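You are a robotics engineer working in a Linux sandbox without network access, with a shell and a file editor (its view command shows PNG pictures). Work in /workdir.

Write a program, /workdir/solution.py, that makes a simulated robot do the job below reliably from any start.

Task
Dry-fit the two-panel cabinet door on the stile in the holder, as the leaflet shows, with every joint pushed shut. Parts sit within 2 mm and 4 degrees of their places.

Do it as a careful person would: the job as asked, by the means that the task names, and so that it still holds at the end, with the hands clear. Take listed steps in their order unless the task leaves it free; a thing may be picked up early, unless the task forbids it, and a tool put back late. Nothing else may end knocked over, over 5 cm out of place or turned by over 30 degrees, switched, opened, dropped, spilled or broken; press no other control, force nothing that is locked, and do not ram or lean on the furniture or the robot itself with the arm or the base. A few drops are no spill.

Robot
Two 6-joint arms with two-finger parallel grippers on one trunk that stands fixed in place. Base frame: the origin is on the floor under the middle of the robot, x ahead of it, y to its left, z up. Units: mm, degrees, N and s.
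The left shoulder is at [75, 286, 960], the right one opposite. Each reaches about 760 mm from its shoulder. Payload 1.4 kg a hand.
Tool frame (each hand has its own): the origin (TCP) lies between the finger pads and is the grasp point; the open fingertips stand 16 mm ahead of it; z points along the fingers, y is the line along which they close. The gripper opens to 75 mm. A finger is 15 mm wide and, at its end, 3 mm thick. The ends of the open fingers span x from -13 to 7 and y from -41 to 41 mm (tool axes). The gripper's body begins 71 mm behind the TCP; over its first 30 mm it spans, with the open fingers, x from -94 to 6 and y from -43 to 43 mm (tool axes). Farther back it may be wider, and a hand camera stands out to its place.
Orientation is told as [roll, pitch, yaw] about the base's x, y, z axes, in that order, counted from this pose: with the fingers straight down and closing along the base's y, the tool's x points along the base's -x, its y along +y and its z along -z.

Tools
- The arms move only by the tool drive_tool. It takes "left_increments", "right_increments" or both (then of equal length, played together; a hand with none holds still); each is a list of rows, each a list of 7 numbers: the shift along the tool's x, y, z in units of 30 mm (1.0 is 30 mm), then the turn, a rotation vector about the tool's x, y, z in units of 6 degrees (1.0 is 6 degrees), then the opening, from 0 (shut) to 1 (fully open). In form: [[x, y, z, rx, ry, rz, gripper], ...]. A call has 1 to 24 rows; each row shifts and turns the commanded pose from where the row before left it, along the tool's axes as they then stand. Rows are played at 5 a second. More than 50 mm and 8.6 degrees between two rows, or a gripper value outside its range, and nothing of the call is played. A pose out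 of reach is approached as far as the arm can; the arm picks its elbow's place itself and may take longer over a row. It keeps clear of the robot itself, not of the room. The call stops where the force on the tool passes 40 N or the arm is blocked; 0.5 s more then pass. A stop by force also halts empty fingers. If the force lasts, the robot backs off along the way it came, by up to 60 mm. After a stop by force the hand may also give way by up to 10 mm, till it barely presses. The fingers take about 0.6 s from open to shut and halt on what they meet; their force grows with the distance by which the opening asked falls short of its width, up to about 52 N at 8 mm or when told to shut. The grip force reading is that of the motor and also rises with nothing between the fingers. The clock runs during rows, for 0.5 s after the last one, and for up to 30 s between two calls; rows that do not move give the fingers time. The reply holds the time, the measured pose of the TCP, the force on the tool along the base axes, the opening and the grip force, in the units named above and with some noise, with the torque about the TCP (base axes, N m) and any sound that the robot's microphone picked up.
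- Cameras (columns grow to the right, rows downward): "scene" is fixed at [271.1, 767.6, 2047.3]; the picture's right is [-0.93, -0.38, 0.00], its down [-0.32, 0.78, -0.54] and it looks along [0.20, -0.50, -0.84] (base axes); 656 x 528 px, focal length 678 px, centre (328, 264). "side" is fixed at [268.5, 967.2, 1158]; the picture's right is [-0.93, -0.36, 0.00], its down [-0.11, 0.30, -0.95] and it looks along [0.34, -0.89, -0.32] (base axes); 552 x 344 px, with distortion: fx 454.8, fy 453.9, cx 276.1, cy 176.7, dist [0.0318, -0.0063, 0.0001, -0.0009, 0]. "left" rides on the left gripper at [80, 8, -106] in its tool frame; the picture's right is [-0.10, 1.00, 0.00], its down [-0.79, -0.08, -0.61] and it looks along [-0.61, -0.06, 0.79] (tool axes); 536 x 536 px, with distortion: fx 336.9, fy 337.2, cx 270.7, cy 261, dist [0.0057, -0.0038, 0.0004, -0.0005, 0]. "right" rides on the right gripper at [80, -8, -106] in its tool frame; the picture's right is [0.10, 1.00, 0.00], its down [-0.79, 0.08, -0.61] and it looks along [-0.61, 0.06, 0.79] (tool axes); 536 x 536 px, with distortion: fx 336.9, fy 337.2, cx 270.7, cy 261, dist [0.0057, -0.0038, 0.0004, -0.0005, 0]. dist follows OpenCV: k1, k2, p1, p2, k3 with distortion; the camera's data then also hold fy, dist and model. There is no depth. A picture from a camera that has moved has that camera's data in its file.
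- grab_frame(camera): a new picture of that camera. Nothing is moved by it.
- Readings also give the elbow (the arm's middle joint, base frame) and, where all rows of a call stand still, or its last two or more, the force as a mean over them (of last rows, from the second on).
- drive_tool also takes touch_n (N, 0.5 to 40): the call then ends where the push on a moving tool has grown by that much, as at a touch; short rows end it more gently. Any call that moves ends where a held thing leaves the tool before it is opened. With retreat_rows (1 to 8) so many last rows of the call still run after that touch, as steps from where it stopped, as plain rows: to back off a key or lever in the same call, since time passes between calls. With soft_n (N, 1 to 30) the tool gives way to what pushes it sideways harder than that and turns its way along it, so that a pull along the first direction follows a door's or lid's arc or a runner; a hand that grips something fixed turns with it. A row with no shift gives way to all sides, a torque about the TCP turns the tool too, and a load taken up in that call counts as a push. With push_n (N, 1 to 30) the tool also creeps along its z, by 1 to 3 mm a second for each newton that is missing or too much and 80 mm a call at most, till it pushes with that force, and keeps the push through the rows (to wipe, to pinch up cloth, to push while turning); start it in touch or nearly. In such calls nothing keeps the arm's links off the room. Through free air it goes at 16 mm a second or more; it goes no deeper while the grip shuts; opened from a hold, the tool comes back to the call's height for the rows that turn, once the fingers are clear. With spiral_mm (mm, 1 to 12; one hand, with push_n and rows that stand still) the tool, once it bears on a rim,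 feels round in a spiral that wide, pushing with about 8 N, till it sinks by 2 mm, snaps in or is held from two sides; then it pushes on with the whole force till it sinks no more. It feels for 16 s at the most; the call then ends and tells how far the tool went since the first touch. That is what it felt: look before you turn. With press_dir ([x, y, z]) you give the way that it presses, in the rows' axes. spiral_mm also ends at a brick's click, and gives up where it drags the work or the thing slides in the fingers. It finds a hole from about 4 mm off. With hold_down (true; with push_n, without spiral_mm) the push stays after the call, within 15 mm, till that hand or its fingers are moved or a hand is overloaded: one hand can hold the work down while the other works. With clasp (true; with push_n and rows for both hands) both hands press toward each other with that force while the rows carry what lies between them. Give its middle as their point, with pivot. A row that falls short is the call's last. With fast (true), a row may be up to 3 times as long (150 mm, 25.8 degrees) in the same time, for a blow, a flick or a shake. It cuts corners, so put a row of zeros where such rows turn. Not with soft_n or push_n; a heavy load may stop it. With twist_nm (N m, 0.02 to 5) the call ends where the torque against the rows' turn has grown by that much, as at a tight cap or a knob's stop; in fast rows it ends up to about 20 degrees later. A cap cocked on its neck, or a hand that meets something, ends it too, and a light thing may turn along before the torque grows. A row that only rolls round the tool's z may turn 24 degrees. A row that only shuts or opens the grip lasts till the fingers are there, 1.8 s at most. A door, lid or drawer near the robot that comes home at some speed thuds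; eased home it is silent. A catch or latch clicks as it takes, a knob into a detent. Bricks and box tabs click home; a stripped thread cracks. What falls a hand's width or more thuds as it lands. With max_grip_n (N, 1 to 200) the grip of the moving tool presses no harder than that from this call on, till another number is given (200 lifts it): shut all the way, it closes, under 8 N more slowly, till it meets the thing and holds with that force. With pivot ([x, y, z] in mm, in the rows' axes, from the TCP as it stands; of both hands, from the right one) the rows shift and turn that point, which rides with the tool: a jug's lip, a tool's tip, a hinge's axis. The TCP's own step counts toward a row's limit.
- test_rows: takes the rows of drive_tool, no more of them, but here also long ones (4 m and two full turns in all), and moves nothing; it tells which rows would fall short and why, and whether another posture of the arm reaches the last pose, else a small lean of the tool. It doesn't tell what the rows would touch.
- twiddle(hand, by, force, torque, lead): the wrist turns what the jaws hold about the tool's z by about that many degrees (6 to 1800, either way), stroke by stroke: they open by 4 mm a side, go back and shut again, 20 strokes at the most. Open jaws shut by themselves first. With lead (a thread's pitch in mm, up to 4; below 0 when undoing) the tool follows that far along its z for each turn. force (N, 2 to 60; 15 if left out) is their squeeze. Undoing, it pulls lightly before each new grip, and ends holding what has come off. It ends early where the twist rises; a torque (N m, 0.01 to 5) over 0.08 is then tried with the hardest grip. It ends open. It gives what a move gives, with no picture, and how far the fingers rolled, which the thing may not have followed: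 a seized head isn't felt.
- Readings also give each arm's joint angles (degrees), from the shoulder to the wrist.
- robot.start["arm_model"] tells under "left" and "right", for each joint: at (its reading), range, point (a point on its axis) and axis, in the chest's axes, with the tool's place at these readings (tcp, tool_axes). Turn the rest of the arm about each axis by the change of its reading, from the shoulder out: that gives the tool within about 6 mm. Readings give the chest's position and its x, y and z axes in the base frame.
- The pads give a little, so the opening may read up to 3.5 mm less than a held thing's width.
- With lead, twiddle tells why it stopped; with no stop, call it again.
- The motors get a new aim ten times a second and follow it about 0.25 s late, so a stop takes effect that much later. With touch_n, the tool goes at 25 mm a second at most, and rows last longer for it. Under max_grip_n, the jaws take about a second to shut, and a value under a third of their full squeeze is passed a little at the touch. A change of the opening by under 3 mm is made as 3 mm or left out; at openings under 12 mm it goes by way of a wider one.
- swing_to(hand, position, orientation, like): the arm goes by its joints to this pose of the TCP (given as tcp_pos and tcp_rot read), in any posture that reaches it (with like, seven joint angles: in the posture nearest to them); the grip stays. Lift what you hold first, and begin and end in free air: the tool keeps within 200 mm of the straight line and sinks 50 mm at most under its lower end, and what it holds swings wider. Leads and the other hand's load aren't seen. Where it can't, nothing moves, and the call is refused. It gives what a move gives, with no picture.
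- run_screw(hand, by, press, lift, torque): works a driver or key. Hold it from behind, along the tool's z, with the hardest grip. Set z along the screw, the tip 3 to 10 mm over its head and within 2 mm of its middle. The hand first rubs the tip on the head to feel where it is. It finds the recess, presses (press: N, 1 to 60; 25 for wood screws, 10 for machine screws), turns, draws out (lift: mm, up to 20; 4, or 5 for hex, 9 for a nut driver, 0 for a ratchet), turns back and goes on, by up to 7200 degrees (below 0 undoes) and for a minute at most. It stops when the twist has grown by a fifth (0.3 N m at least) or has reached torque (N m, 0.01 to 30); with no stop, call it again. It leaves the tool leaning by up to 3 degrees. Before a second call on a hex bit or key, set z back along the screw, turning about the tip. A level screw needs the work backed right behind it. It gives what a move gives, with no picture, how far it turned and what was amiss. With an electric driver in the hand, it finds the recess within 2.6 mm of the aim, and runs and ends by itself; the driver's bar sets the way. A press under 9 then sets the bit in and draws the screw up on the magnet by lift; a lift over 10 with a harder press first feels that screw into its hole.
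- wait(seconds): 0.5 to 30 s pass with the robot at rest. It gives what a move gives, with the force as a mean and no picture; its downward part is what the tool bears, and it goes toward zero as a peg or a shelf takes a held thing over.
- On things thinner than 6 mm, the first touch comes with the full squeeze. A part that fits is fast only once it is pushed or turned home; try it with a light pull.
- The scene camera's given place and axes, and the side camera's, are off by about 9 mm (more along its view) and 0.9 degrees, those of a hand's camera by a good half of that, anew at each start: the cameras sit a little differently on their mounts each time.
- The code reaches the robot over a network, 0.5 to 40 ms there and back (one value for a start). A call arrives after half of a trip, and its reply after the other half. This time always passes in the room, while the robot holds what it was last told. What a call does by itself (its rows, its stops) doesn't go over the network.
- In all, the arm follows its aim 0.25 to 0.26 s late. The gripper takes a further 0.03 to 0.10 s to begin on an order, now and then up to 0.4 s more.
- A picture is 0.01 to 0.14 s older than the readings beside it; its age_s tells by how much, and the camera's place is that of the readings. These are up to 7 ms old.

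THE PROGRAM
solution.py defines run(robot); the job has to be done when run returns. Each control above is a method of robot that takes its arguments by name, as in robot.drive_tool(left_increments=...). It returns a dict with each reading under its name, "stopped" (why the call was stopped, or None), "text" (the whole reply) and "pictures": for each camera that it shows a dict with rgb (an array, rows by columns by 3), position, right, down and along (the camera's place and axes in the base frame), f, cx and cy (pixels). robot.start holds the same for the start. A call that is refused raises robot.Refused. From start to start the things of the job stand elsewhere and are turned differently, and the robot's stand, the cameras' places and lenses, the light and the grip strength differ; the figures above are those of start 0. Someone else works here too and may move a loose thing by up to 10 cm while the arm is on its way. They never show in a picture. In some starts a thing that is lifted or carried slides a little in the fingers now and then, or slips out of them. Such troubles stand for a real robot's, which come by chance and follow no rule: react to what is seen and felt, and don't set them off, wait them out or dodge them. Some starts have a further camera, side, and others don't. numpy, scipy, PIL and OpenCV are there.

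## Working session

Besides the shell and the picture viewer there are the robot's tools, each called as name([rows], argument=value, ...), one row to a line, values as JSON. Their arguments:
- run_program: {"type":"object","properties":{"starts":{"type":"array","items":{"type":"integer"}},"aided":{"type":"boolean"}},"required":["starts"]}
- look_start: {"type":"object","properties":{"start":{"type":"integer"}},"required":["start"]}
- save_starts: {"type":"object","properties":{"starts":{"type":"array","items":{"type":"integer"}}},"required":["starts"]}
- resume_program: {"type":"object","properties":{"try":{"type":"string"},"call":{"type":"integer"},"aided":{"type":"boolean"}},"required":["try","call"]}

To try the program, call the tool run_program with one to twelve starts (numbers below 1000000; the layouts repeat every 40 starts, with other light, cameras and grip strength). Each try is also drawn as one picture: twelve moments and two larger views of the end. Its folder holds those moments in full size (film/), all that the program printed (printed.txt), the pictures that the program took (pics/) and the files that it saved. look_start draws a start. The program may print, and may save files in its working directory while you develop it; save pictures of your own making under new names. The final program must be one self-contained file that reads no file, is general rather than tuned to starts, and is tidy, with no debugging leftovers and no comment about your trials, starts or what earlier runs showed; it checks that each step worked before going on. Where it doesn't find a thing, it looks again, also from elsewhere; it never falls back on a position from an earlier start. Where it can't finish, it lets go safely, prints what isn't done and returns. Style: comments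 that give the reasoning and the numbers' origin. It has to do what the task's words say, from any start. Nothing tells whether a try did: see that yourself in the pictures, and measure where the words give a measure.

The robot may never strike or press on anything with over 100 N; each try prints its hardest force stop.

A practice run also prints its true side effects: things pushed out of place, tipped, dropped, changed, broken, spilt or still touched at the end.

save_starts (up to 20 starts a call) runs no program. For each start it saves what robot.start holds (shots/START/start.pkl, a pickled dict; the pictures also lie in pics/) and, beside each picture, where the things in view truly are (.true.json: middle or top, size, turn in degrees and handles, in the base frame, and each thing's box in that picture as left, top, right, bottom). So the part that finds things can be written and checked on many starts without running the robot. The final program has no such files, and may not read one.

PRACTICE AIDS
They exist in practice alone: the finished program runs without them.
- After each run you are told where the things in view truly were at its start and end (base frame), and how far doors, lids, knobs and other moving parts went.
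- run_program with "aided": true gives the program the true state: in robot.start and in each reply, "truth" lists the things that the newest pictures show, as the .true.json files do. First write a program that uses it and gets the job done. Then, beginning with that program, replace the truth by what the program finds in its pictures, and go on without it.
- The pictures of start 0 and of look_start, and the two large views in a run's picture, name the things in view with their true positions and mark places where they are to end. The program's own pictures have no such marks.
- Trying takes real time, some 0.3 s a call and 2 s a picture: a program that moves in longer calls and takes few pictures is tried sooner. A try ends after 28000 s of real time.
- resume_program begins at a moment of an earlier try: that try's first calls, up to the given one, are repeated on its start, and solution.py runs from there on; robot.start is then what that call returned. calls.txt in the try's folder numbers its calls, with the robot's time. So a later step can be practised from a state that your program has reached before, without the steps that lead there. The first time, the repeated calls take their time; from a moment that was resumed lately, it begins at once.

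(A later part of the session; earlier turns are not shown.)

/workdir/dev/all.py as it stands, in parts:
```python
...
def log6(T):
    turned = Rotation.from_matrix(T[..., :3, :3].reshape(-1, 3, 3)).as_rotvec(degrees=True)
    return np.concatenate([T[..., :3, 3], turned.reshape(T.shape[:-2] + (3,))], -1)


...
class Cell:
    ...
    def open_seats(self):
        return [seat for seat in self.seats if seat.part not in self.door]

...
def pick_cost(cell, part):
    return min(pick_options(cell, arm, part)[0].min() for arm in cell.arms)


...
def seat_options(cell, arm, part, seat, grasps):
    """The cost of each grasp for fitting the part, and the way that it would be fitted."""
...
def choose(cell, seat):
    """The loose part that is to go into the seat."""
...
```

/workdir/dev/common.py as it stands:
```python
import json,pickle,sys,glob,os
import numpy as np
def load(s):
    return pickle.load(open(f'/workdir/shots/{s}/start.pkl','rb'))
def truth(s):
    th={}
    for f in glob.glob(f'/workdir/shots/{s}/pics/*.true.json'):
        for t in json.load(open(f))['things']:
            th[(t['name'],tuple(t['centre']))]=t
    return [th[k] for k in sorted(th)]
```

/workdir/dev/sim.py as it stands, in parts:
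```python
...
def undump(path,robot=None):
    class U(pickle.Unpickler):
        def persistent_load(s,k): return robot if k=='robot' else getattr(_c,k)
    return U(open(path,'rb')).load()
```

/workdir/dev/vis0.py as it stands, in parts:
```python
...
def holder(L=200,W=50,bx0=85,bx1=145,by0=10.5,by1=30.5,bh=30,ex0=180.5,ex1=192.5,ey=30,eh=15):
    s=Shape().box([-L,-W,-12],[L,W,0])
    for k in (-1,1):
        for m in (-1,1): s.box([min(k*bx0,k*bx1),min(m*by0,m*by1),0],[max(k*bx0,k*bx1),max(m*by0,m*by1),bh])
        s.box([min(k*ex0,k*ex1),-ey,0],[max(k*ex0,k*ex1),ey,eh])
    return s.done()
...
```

```bash
cd /workdir/dev; cat > d.py <<'E'
from sim import *
for n in range(60):
    p=load(n)['pictures']; s=p['scene']
    print(n,np.round(s['position']).astype(int),int(s['f']),s['rgb'].shape[1], np.round(p['side']['position']).astype(int) if 'side' in p else '-', 'hand f',int(p['left']['f']),p['left']['rgb'].shape[0],end=' | ' if n%2==0 else '\n')
E
python3 d.py
```

```text
0 [ 271  768 2047] 678 656 [ 268  967 1158] hand f 336 536 | 1 [-186  642 2012] 725 656 [ 161  996 1196] hand f 336 536
2 [ 347  679 1666] 521 656 [ 177 1234 1417] hand f 336 536 | 3 [ 509 -853 1441] 583 656 [ 134 1328 1166] hand f 336 536
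4 [ 363 -590 1741] 563 656 [-124  835 1353] hand f 336 536 | 5 [ 367  734 1593] 566 656 [ 393 1276 1334] hand f 336 536
6 [ 141  564 1775] 538 656 [ 306 1051 1182] hand f 336 536 | 7 [ 403 -787 1524] 592 656 [ -72  873 1165] hand f 336 536
8 [ 388  795 1497] 565 656 [  64 -882 1176] hand f 336 536 | 9 [ 138  620 1786] 548 656 [ 101 1045 1144] hand f 336 536
10 [ 566  802 1668] 478 656 [ -90 1302 1304] hand f 336 536 | 11 [ -27  509 1755] 475 656 [  -3 1350 1278] hand f 336 536
12 [ 247  918 1449] 564 656 [  42 1728 1363] hand f 336 536 | 13 [-389  820 2283] 725 656 [ 147  966 1296] hand f 336 536
14 [ 367  807 1673] 492 656 [ 150 1732 1523] hand f 336 536 | 15 [ 376  906 1451] 604 656 [-121 1587 1538] hand f 336 536
16 [ 821  826 1480] 485 656 [ 407 1412 1208] hand f 336 536 | 17 [ 614 -967 1812] 725 656 [ 123 1007 1201] hand f 336 536
18 [ 240 -858 1438] 587 656 [ 322  794 1195] hand f 336 536 | 19 [ 901 -763 2023] 719 656 [ 150 1036 1195] hand f 336 536
20 [-210 -557 1956] 725 656 [ 416 1301 1436] hand f 336 536 | 21 [  68 -451 1724] 519 656 [ 156  962 1107] hand f 336 536
22 [  54  403 1722] 469 656 [ 374  871 1185] hand f 336 536 | 23 [-211 -920 2202] 725 656 [ -58 1134 1267] hand f 336 536
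24 [ 357  822 1651] 532 656 [ 500 1370 1447] hand f 336 536 | 25 [ 399  717 1789] 516 656 [ 326 1071 1289] hand f 336 536
26 [ 489  776 1496] 503 656 [  83 1183 1333] hand f 336 536 | 27 [   -9 -1295  1768] 725 656 [  -22 -1077  1152] hand f 336 536
28 [  37  900 1848] 725 656 [  91 -966 1080] hand f 336 536 | 29 [-549  679 2122] 725 656 [  93  811 1171] hand f 336 536
30 [ 369 -907 1396] 631 656 [  71  792 1172] hand f 336 536 | 31 [ 356 -777 1436] 539 656 [ 304  932 1108] hand f 336 536
32 [-110  613 1908] 720 656 [  17  743 1229] hand f 336 536 | 33 [-160  419 1989] 725 656 [ 208  846 1156] hand f 336 536
34 [ 820 -752 1415] 556 656 [ 167  941 1227] hand f 336 536 | 35 [ 232 -585 1691] 568 656 [  321 -1269  1341] hand f 336 536
36 [-115  578 1846] 725 656 [  96  750 1153] hand f 336 536 | 37 [ 258 -508 1761] 587 656 [ 309 1032 1281] hand f 336 536
38 [ 498  942 1442] 540 656 [-110 1246 1150] hand f 336 536 | 39 [ 788 -489 1735] 522 656 [  88  885 1143] hand f 336 536
40 [ 312  723 1630] 542 656 [ 488 1336 1242] hand f 336 536 | 41 [ 739 -997 1797] 725 656 [ 123  948 1304] hand f 336 536
42 [ 801  519 1740] 465 656 [  81 1263 1227] hand f 336 536 | 43 [-402  899 2248] 725 656 [  71  922 1239] hand f 336 536
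44 [ 792  836 1553] 469 656 [ -84  906 1261] hand f 336 536 | 45 [  917 -1016  1724] 725 656 [  80  877 1158] hand f 336 536
46 [ 159 1603 1777] 725 656 [-130  841 1224] hand f 336 536 | 47 [ 396 -803 1500] 602 656 [-895  975 1569] hand f 336 536
48 [-347 -734 1729] 725 656 [ 195  917 1153] hand f 336 536 | 49 [-148  649 2078] 677 656 [ -94 1340 1206] hand f 336 536
50 [ 805 -487 1710] 535 656 [-126 1662 1532] hand f 336 536 | 51 [ 236 -486 1806] 545 656 [ 219 1081 1131] hand f 336 536
52 [ 707 -720 1638] 558 656 [ 184 1022 1142] hand f 336 536 | 53 [ 827 -694 1428] 590 656 [ -11  902 1278] hand f 336 536
54 [ 530  760 1740] 460 656 [ 178 1009 1246] hand f 336 536 | 55 [ 194  840 1496] 616 656 [ -76 1617 1501] hand f 336 536
56 [-814 -873 1919] 725 656 [-174 1276 1239] hand f 336 536 | 57 [ 560  988 1443] 525 656 [ -13 1705 1472] hand f 336 536
58 [ 358 -827 1510] 518 656 [  349 -1354  1166] hand f 336 536 | 59 [ 849  792 1612] 464 656 [-109 1323 1179] hand f 336 536
```

```bash
cd /workdir; W=150 ./trc 41 | awk -F'[][]' '$2>=449 && $2<=495' | grep -v 'PRINT\|look L.*True' | head -50; echo; W=150 ./trc 41 | awk -F'[][]' '$2>=599' | grep -v 'PRINT' | tail -22;  echo; W=150 ./trc 41 | awk -F'[][]' '$2<=100' | grep 'rail'
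```

```text
[449] seated middle rail [1.3 -0.6 -0.2 1.3 -0.2 -0.1] []
[449] true -0.12236845233371696 [([596.0, -11.0, 862.0], 90.0, 180)]
[449] ===== right rail
[454] still stile 0.29 1.0
[454] still rail 0.24 3.0
[454] find stile 0.32 [395.9 606.7 762.7 0. 0. 179.3]
[454] find rail 0.44 [599.2 -174.7 862.5 -0.1 -0.1 90.2]
[455] find stile 0.84 [412.5 -17.9 749.4 73.1 -63. -62.8]
[458] ev -41 margin 3.0 [22.5 10. 65.]
[458] examine rail right share 0.13 [598.8 -184.5 817. 126.2 128.3 0.2]
[458] show L140
[460] ev -37 margin 2.3 [22.5 10. 65.]
[460] examine rail right share 0.15 [598.7 -175. 817. -127.8 126.7 -0.2]
[460] show L142
[465] ev -24 margin 0.7 [22.5 10. 65.]
[465] examine rail left share 0.20 [599.1 -173.6 817. 126.6 127.8 0.1]
[465] show L144
[470] ev -37 margin 1.2 [22.5 10. 65.]
[470] examine rail right share 0.13 [599.1 -192.5 817. -128.4 126. -0.1]
[470] show L146
[470] show L147
[470] SETBACK the rail is not seen clearly
[474] ===== right rail
[475] still stile 0.29 8.0
[475] find stile 0.21 [395.8 628. 750.7 0.6 127. 127.1]
[475] find rail 0.44 [599.2 -174.8 862.5 -0.1 -0.1 90.2]
[476] find stile 0.84 [411.9 -15.7 750.4 73.1 -62.9 -62.8]
[479] groove rail -1 40 [51.7 52.3 50. 49.8 51.] 0.96
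[479] ev -32 margin 7.7 [22.5 10. 65.]
[479] examine rail right share 0.08 [596.6 -187.9 857.6 -1.5 -0.6 -25.2]
[479] show L149
[481] ev -26 margin 5.0 [22.5 10. 65.]
[481] examine rail right share 0.12 [599.2 -175.7 859.4 -151.7 92.6 -0.8]
[481] show L151
[486] groove rail -1 40 [72.5 102.2 85.7 87.1 95.] 0.98
[486] ev -14 margin 16.1 [22.5 10. 65.]
[486] examine rail left share 0.21 [599. -185.5 817. -0. -0.1 0.8]
[486] show L153
[491] groove rail -1 40 [53.3 58.3 54.4 56.1 56.] 0.98
[491] ev -25 margin 7.1 [22.5 10. 65.]
[491] examine rail right share 0.07 [600. -173.6 864.8 1.8 0.1 23.7]
[491] show L155
[491] show L156
[491] SETBACK the rail is not seen clearly
[495] ===== right rail

[601] find rail 0.42 [488.8 427.7 750. 71.4 -65.9 -65.8]
[604] look L202 ['left'] True sup 0.91/100 cam 0.9/0.3 0.2s
[604] find rail 0.11 [997.3 -175.3 750.1 82.2 -43.4 -43.4]
[606] look L203 ['left'] True sup 0.77/324 cam 0.9/0.3 0.1s
[606] find rail 0.56 [489.3 419.4 750.6 71.5 -65.9 -66.1]
[608] look L204 ['left'] True sup 0.72/427 cam 0.3/0.3 0.2s
[608] groove stile 1 40 [64.4 78. 50.2 42.8 34.5] 0.49
[608] ev 224 margin 183.5 [180. 10. 22.5]
[608] examine stile left share 0.93 [410.4 -11.9 750.8 72.8 -62.9 -63.1]
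[608] show L205
[610] look L206 ['left'] False sup 0.00/0 cam 0.0/0.0 0.1s
[610] groove rail 1 40 [62.6 76. 42.3 33.6 29.] 0.42
[610] ev 116 margin 9.1 [22.5 10. 65.]
[610] examine rail left share 0.91 [483.3 428.8 750.5 71.5 -65.9 -66.8]
[610] show L207
[610] show L208
[610] plan 2.3 left [0. 10.6 41.2 58.1 -58.1 75.7] 0.0 None
[613] look L209 ['left'] True sup 0.98/117 | rail 0.98/117 [2. -3.7 0.3 -0.1 0.1 0.7] cam 2.2/0.1 0.6s
[617] look L210 ['left'] True sup 0.96/104 | rail 0.96/104 [0.8 -1.3 0.1 -0. 0.1 -0.1] cam 0.9/0.1 0.6s
[622] clamped 44.4 [-0. 0. -0.7 0. -0. -0.]
[623] drive_tool ['stopped in row 7 (left hand): the held thing left the tool; the commanded pose is now the measured one']
[623] SETBACK the left arm was stopped: stopped in row 7 (left hand): the held thing left the tool; the commanded pose is now the measured one

[6] find rail 0.41 [577.4 -310.1 768. 67.6 70.3 -67.6]
[6] find rail 0.19 [323.4 622.1 750.2 71.2 -66.3 -66.3]
[6] find rail 0.19 [323.4 622.1 750.2 71.2 -66.3 -66.3]
[7] find rail 0.68 [545. 314.2 749.7 64. -77. -76.9]
[7] find rail 0.89 [456.6 218.5 750. 72.4 -64.2 -64.2]
[7] find rail 0.85 [488.5 424.7 749.9 71.3 -66.1 -66.1]
[53] groove rail -1 40 [45.9 55.5 52.3 52.1 52.6] 1.03
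[53] examine rail left share 0.94 [455.7 218.4 751. 72.9 -63.5 -64.4]
[56] examine rail left share 0.88 [542.7 318.7 750.6 64.1 -77.1 -78.1]
[58] groove rail 1 40 [57.5 75.6 43.4 35.9 29.] 0.44
[58] examine rail left share 0.94 [486.4 428.6 753.5 71.4 -65.4 -66.2]
```

```bash
cd /workdir; ./mo 41 147 -s 0.8
```

```text
(no output)
```

View /workdir/dev/m.png

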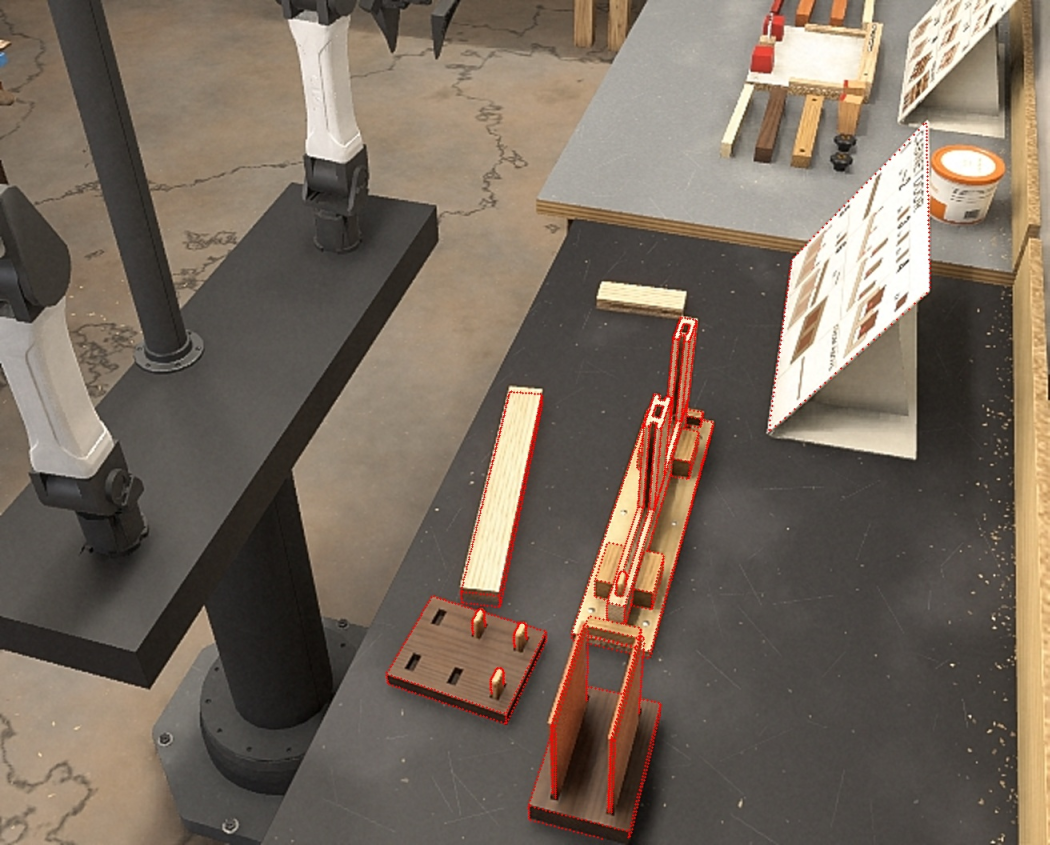

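```bash
cd /workdir; W=170 ./trc 50 | awk -F'[][]' '$2<=120' | grep -v 'PRINT\|look L.*True\|groove' | head -70; W=170 ./trc 50 | awk -F'[][]' '$2>=234 && $2<=300' | grep -v 'PRINT\|look L.*True\|groove' | head -40; W=170 ./trc 50 | awk -F'[][]' '$2>=532 && $2<=548' | grep -v 'PRINT\|look L.*True\|groove'
```

```text
[5] find holder 0.39 [596.6 111.6 771.9 -0. -0.1 -89.7]
[5] ===== lower stile
[6] find leaflet 0.89 [905.1 389.4 747.6 -0.2 0.5 -91.7]
[6] find stile 0.28 [459. 726.3 762.3 0. -0. -179.6]
[6] find stile 0.28 [459. 726.3 762.3 0. -0. -179.6]
[6] find block 0.57 [455. -208.1 748.6 0.1 -0.1 -112.1]
[6] find stand 0.56 [702.3 -209.5 753. 0.1 -0.1 -88.3]
[6] find rail 0.28 [537.7 711.9 768.1 127. 0.5 -127.]
[6] find rail 0.27 [322.6 -98.8 805. 0. 0. -121.7]
[6] find rail 0.27 [322.6 -98.8 805. 0. 0. -121.7]
[7] find stile 0.65 [347.2 134.9 762.1 0. -0. -90.4]
[7] find stile 0.41 [464.6 115.5 749.3 69. -69.7 -69.7]
[7] find rail 0.31 [466.5 231.2 750. 5.8 -124.6 -124.5]
[7] find rail 0.35 [466.8 232.5 750. 2.2 -126.3 -126.3]
[7] find rail 0.35 [466.8 232.5 750. 2.2 -126.3 -126.3]
[25] look L006 ['left'] False sup 0.00/0 cam 0.0/0.0 0.0s
[25] find stile 0.43 [851.8 715. 762.3 -0.1 -0. -179.3]
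[25] find rail 0.51 [554.4 577. 750. 57.8 -84.7 -84.7]
[25] find rail 0.21 [916.1 147. 805.1 -0. -0. -92.9]
[25] find rail 0.21 [916.1 147. 805.1 -0. -0. -92.9]
[27] find rail 0.79 [470.2 346.3 750.8 72.2 -64.7 -64.6]
[27] find rail 0.65 [463.3 230. 750.5 90. -0.5 -0.3]
[45] examine stand right share 0.79 [709.2 -210. 753.4 0.2 -0.1 -87.8]
[45] show L014
[47] examine block right share 0.82 [453.2 -209.5 749.8 0. 0.1 -112.1]
[47] show L016
[51] ev 247 margin 158.6 [180. 10. 22.5]
[51] examine stile left share 0.97 [343.5 140.5 763.4 0.2 -0.3 -90.7]
[51] show L018
[53] ev 95 margin 11.3 [22.5 10. 65.]
[53] examine rail left share 0.82 [463.9 236.3 750. -0.5 -127.2 127.]
[53] show L020
[55] ev 64 margin 39.9 [22.5 10. 65.]
[55] examine rail left share 0.88 [469.6 346.9 751.2 65.7 74.5 74.8]
[55] show L022
[58] ev 109 margin 30.4 [22.5 10. 65.]
[58] examine rail left share 0.87 [470.9 347.4 750.3 -71.8 65.1 -64.7]
[58] show L024
[60] look L025 ['left'] False sup 0.00/0 cam 0.0/0.0 0.0s
[60] ev 111 margin 10.7 [22.5 10. 65.]
[60] examine rail left share 0.92 [549.8 568.5 753. 57.6 -84. -85.]
[60] show L026
[62] look L027 ['left'] False sup 0.00/0 cam 0.0/0.0 0.0s
[62] ev 9 margin 9.8 [180. 10. 22.5]
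[62] examine stile left share 0.44 [856.4 717.1 757.3 174.5 1.8 -0.5]
[62] show L028
[65] look L029 ['left'] False sup 0.00/0 cam 0.0/0.0 0.0s
[65] ev 30 margin 3.8 [180. 10. 22.5]
[65] examine stile left share 0.58 [856.8 760.2 764.3 -0.2 162.2 78.1]
[65] show L030
[70] look L031 ['left'] False sup 0.00/0 cam 0.0/0.0 0.0s
[70] ev -22 margin 14.0 [180. 10. 22.5]
[70] examine stile left share 0.22 [855.2 737.8 762.7 0.4 -179.9 0.]
[70] show L032
[70] show L033
[70] SETBACK the stile is not seen clearly
[74] ===== lower stile
[75] still stile 0.39 0.0
[75] still rail 0.00 5.0
[75] still rail 0.00 0.0
[75] still rail 0.00 1.0
[75] find stile 0.31 [610.9 730.3 762.5 -0. -0. 0.1]
[75] find rail 0.20 [321.4 -99.5 805. 0. 0. -127.3]
[75] find rail 0.20 [321.4 -99.5 805. 0. 0. -127.3]
[75] find rail 0.20 [321.4 -99.5 805. 0. 0. -127.3]
[76] find stile 0.37 [463.5 152. 749.9 68.8 -69.9 -69.9]
[76] find rail 0.39 [782.6 -507.6 762.5 52.1 78.6 -52.2]
[76] find rail 0.39 [782.6 -507.6 762.5 52.1 78.6 -52.2]
[76] find rail 0.39 [782.6 -507.6 762.5 52.1 78.6 -52.2]
[78] find stile 0.13 [999.6 671.3 749.9 38.4 -103.6 -103.6]
[234] seated lower stile [-0.3 -0.1 -0. -0.3 -0.1 0.7] []
[234] true 0.3419511269438029 [([597.0, 90.0, 774.0], -90.0, 0)]
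[234] ===== lower left tenon
[239] still stile 0.36 0.0
[239] still rail 0.00 0.0
[239] still rail 0.00 4.0
[239] still rail 0.00 3.0
[239] find rail 0.40 [666.3 -175. 768. 68. 70.1 -68.]
[239] find rail 0.28 [995.1 713.9 805. -0. 0. -151.3]
[239] find rail 0.28 [995.1 713.9 805. -0. 0. -151.3]
[240] find rail 0.48 [487.5 423. 749.6 67.7 -71.7 -71.7]
[240] find rail 0.54 [469.1 352.8 750.4 74.2 -60.9 -60.9]
[240] find rail 0.28 [528.8 572.8 749.7 59.2 -83. -83.]
[242] find rail 0.30 [918.7 649.7 804.8 -0. 0. -93.9]
[244] find rail 0.16 [795.2 -135. 804.9 -0. 0. -18.2]
[246] find rail 0.35 [949.4 -538.6 805.1 -0. -0. -152.4]
[248] find rail 0.35 [805.8 -436.9 805. 0. 0. -113.6]
[251] find rail 0.51 [775.6 -139.4 805. -0.1 -0. -2.9]
[253] ev 10 margin 0.4 [22.5 10. 65.]
[253] examine rail right share 0.72 [777.2 -167.6 805. 175.8 -38.2 0.1]
[253] show L093
[255] look L094 ['right'] False sup 0.00/8 cam 0.0/0.0 0.0s
[255] ev -23 margin 2.5 [22.5 10. 65.]
[255] examine rail right share 0.12 [780.5 -175.5 805. 0.7 0. -169.2]
[255] show L095
[260] ev 6 margin 4.8 [22.5 10. 65.]
[260] examine rail left share 0.53 [749.6 -166.9 804.8 -133.4 119.1 -2.5]
[260] show L097
[265] ev 3 margin 0.6 [22.5 10. 65.]
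[265] examine rail right share 0.45 [773.5 -165.3 802.9 0.2 -0.9 -86.1]
[265] show L099
[265] show L100
[265] SETBACK the rail is not seen clearly
[269] ===== lower left tenon
[270] still stile 0.44 1.0
[270] still rail 0.00 2.0
[270] still rail 0.00 7.0
[270] find rail 0.44 [666.4 -179.1 768. 68. 70.1 -68.]
[270] find rail 0.29 [990.9 697.5 805. -0. 0. -175.5]
[270] find rail 0.29 [990.9 697.5 805. -0. 0. -175.5]
[532] seated lower right tenon [0.2 0. 0.5 0.2 0. -0.2] []
[532] true 0.16571784706107273 [([597.0, -69.0, 797.0], -90.0, 5)]
[532] ===== left rail
[537] still stile 0.41 1.0
[537] still rail 0.00 2.0
[537] find rail 0.29 [990.5 713.7 805. -0. 0. -146.6]
[538] find rail 0.49 [487.8 422.9 749.6 67.7 -71.7 -71.7]
[540] look L171 ['left'] False sup 0.00/0 cam 0.0/0.0 0.1s
[540] ev 94 margin 32.8 [28. 10. 65.]
[540] examine rail left share 0.81 [486. 425.4 750.3 67. -72.7 -72.6]
[540] show L172
[540] show L173
[540] SETBACK no grasp gets the rail into its seat
[543] ===== left rail
[544] still stile 0.41 1.0
[544] still rail 0.00 1.0
[544] find rail 0.30 [989.4 708. 805. -0. 0. -146.4]
[545] find rail 0.49 [488. 422.9 749.6 67.6 -71.8 -71.8]
[547] look L174 ['left'] False sup 0.00/0 cam 0.0/0.0 0.1s
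[547] ev 93 margin 30.0 [28. 10. 65.]
[547] examine rail left share 0.80 [486.4 425.9 750.4 67.1 -72.8 -72.7]
[547] show L175
[547] show L176
[547] SETBACK no grasp gets the rail into its seat
```

```bash
cd /workdir; ./mo 50 173 -s 0.8; cd dev; python3 - <<'E'
from sim import *
import core as C
C.say=lambda *a:0
c=undump('/workdir/runs/032_start50/setback0540.pkl')
for b in c.bodies: print(b.name,b.shape.half,log6(b.T),b.examined)
for a in c.arms: print(a.error)
seat=c.open_seats()[0]; p=choose(c,seat); print(log6(p.T),pick_cost(c,p),[seat_options(c,a,p,seat,p.kind.grasps)[0].min() for a in c.arms])
for n,f in ((69,'setback0819'),(44,'setback0795')):
    c=undump(f'/workdir/runs/032_start{n}/{f}.pkl')
    seat=c.open_seats()[0]; p=choose(c,seat); print(n,log6(p.T),pick_cost(c,p),[seat_options(c,a,p,seat,p.kind.grasps)[0].min() for a in c.arms],log6(c.holder.T))
    for a in c.arms: print(a.error)
E
```

```text
holder [197.5  45.   21. ] [598.3  97.  774.5   0.    0.  -89.8] True
leaflet [210.   96.5 132.5] [905.1 380.  757.7  -0.6   0.5 -92. ] False
block [58. 70.  9.] [ 454.3 -207.4  750.    -0.3   -0.3 -113.2] True
tenon [10.   4.  19.5] [598.5  96.3 797.2  -0.1   0.1 -89.8] True
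tenon [10.   4.  19.5] [ 467.2 -177.5  765.8   -0.3   -0.3 -113.2] False
tenon [10.   4.  19.5] [ 513.1 -197.2  765.9   -0.3   -0.3 -113.2] False
tenon [10.   4.  19.5] [598.  253.8 797.2  -0.1   0.1 -89.8] True
tenon [10.   4.  19.5] [598.9 -61.2 797.2  -0.1   0.1 -89.8] True
tenon [10.   4.  19.5] [ 487.5 -256.9  766.3   -0.3   -0.3 -113.2] False
stand [75. 50. 13.] [ 709.2 -210.   753.4    0.2   -0.1  -87.8] True
panel [60.5  3.  72. ] [ 679.8 -211.7  818.4    1.1   -0.9  -87.8] False
panel [60.5  3.  72. ] [ 735.7 -209.4  818.6    1.1   -1.   -87.8] False
stile [180.   10.   22.5] [343.5 140.5 763.4   0.2  -0.3 -90.7] True
stile [180.   10.   22.5] [598.4  96.3 774.7  -0.1   0.1 -89.8] True
rail [22.5 10.  65. ] [ 662.8 -203.6  762.9   91.    12.    -4.4] True
rail [28. 10. 65.] [828.9 292.6 740.8 -86.5  28.2  25.6] True
rail [28. 10. 65.] [486.  425.4 750.3  67.  -72.7 -72.6] True
[-0.6  1.3 -0.3  3.2 -1.7 -0.  29.4 10.7 -2.7  0.2 -1.1  0.1  1.7  0.3 -1.1  0.2  0.6 -0. ]
[ 0.1  1.8 -1.   4.9  0.9 -0.1 33.2 -3.3 -5.1 -0.5 -1.1  0.5  1.8 -0.2 -2.1 -0.1  0.   0. ]
[ 662.8 -203.6  762.9   91.    12.    -4.4] inf [np.float64(0.20458974638735639), np.float64(inf)]
69 [383.7 -93.9 750.5  72.7 -63.6 -63.5] 0.4407586312148575 [np.float64(inf), np.float64(inf)] [538.7 -64.  774.5   0.    0.  -89.1]
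[-0.8  0.2  0.9 -1.5 -1.5  1.3 -8.3 -2.4  1.8  0.5 -0.3  0.6  1.  -0.2 -1.8 -0.4  0.2 -0.1]
[  0.5   1.1  -0.7  -1.2  -0.9  -3.9  -5.4 -13.5   1.2  -0.1  -0.5   0.2   1.9  -0.5  -1.7  -0.6   0.3  -0.3]
44 [375.6 113.4 752.3  68.3 -70.3 -70.5] 0.29421214036938403 [np.float64(inf), np.float64(inf)] [559.3  93.2 774.5   0.    0.  -89.6]
[-0.2  0.9 -0.1 -1.8  1.5 -1.4  7.6 -1.7  5.8  0.1 -0.2  0.   1.5 -0.3 -1.4 -0.1  0.2  0.2]
[ 0.2  0.4  0.  -1.5 -0.   1.2  5.2 -7.1  4.9 -0.4  0.3  0.1  1.7 -0.4 -3.3  0.2  0.5  0.2]
```

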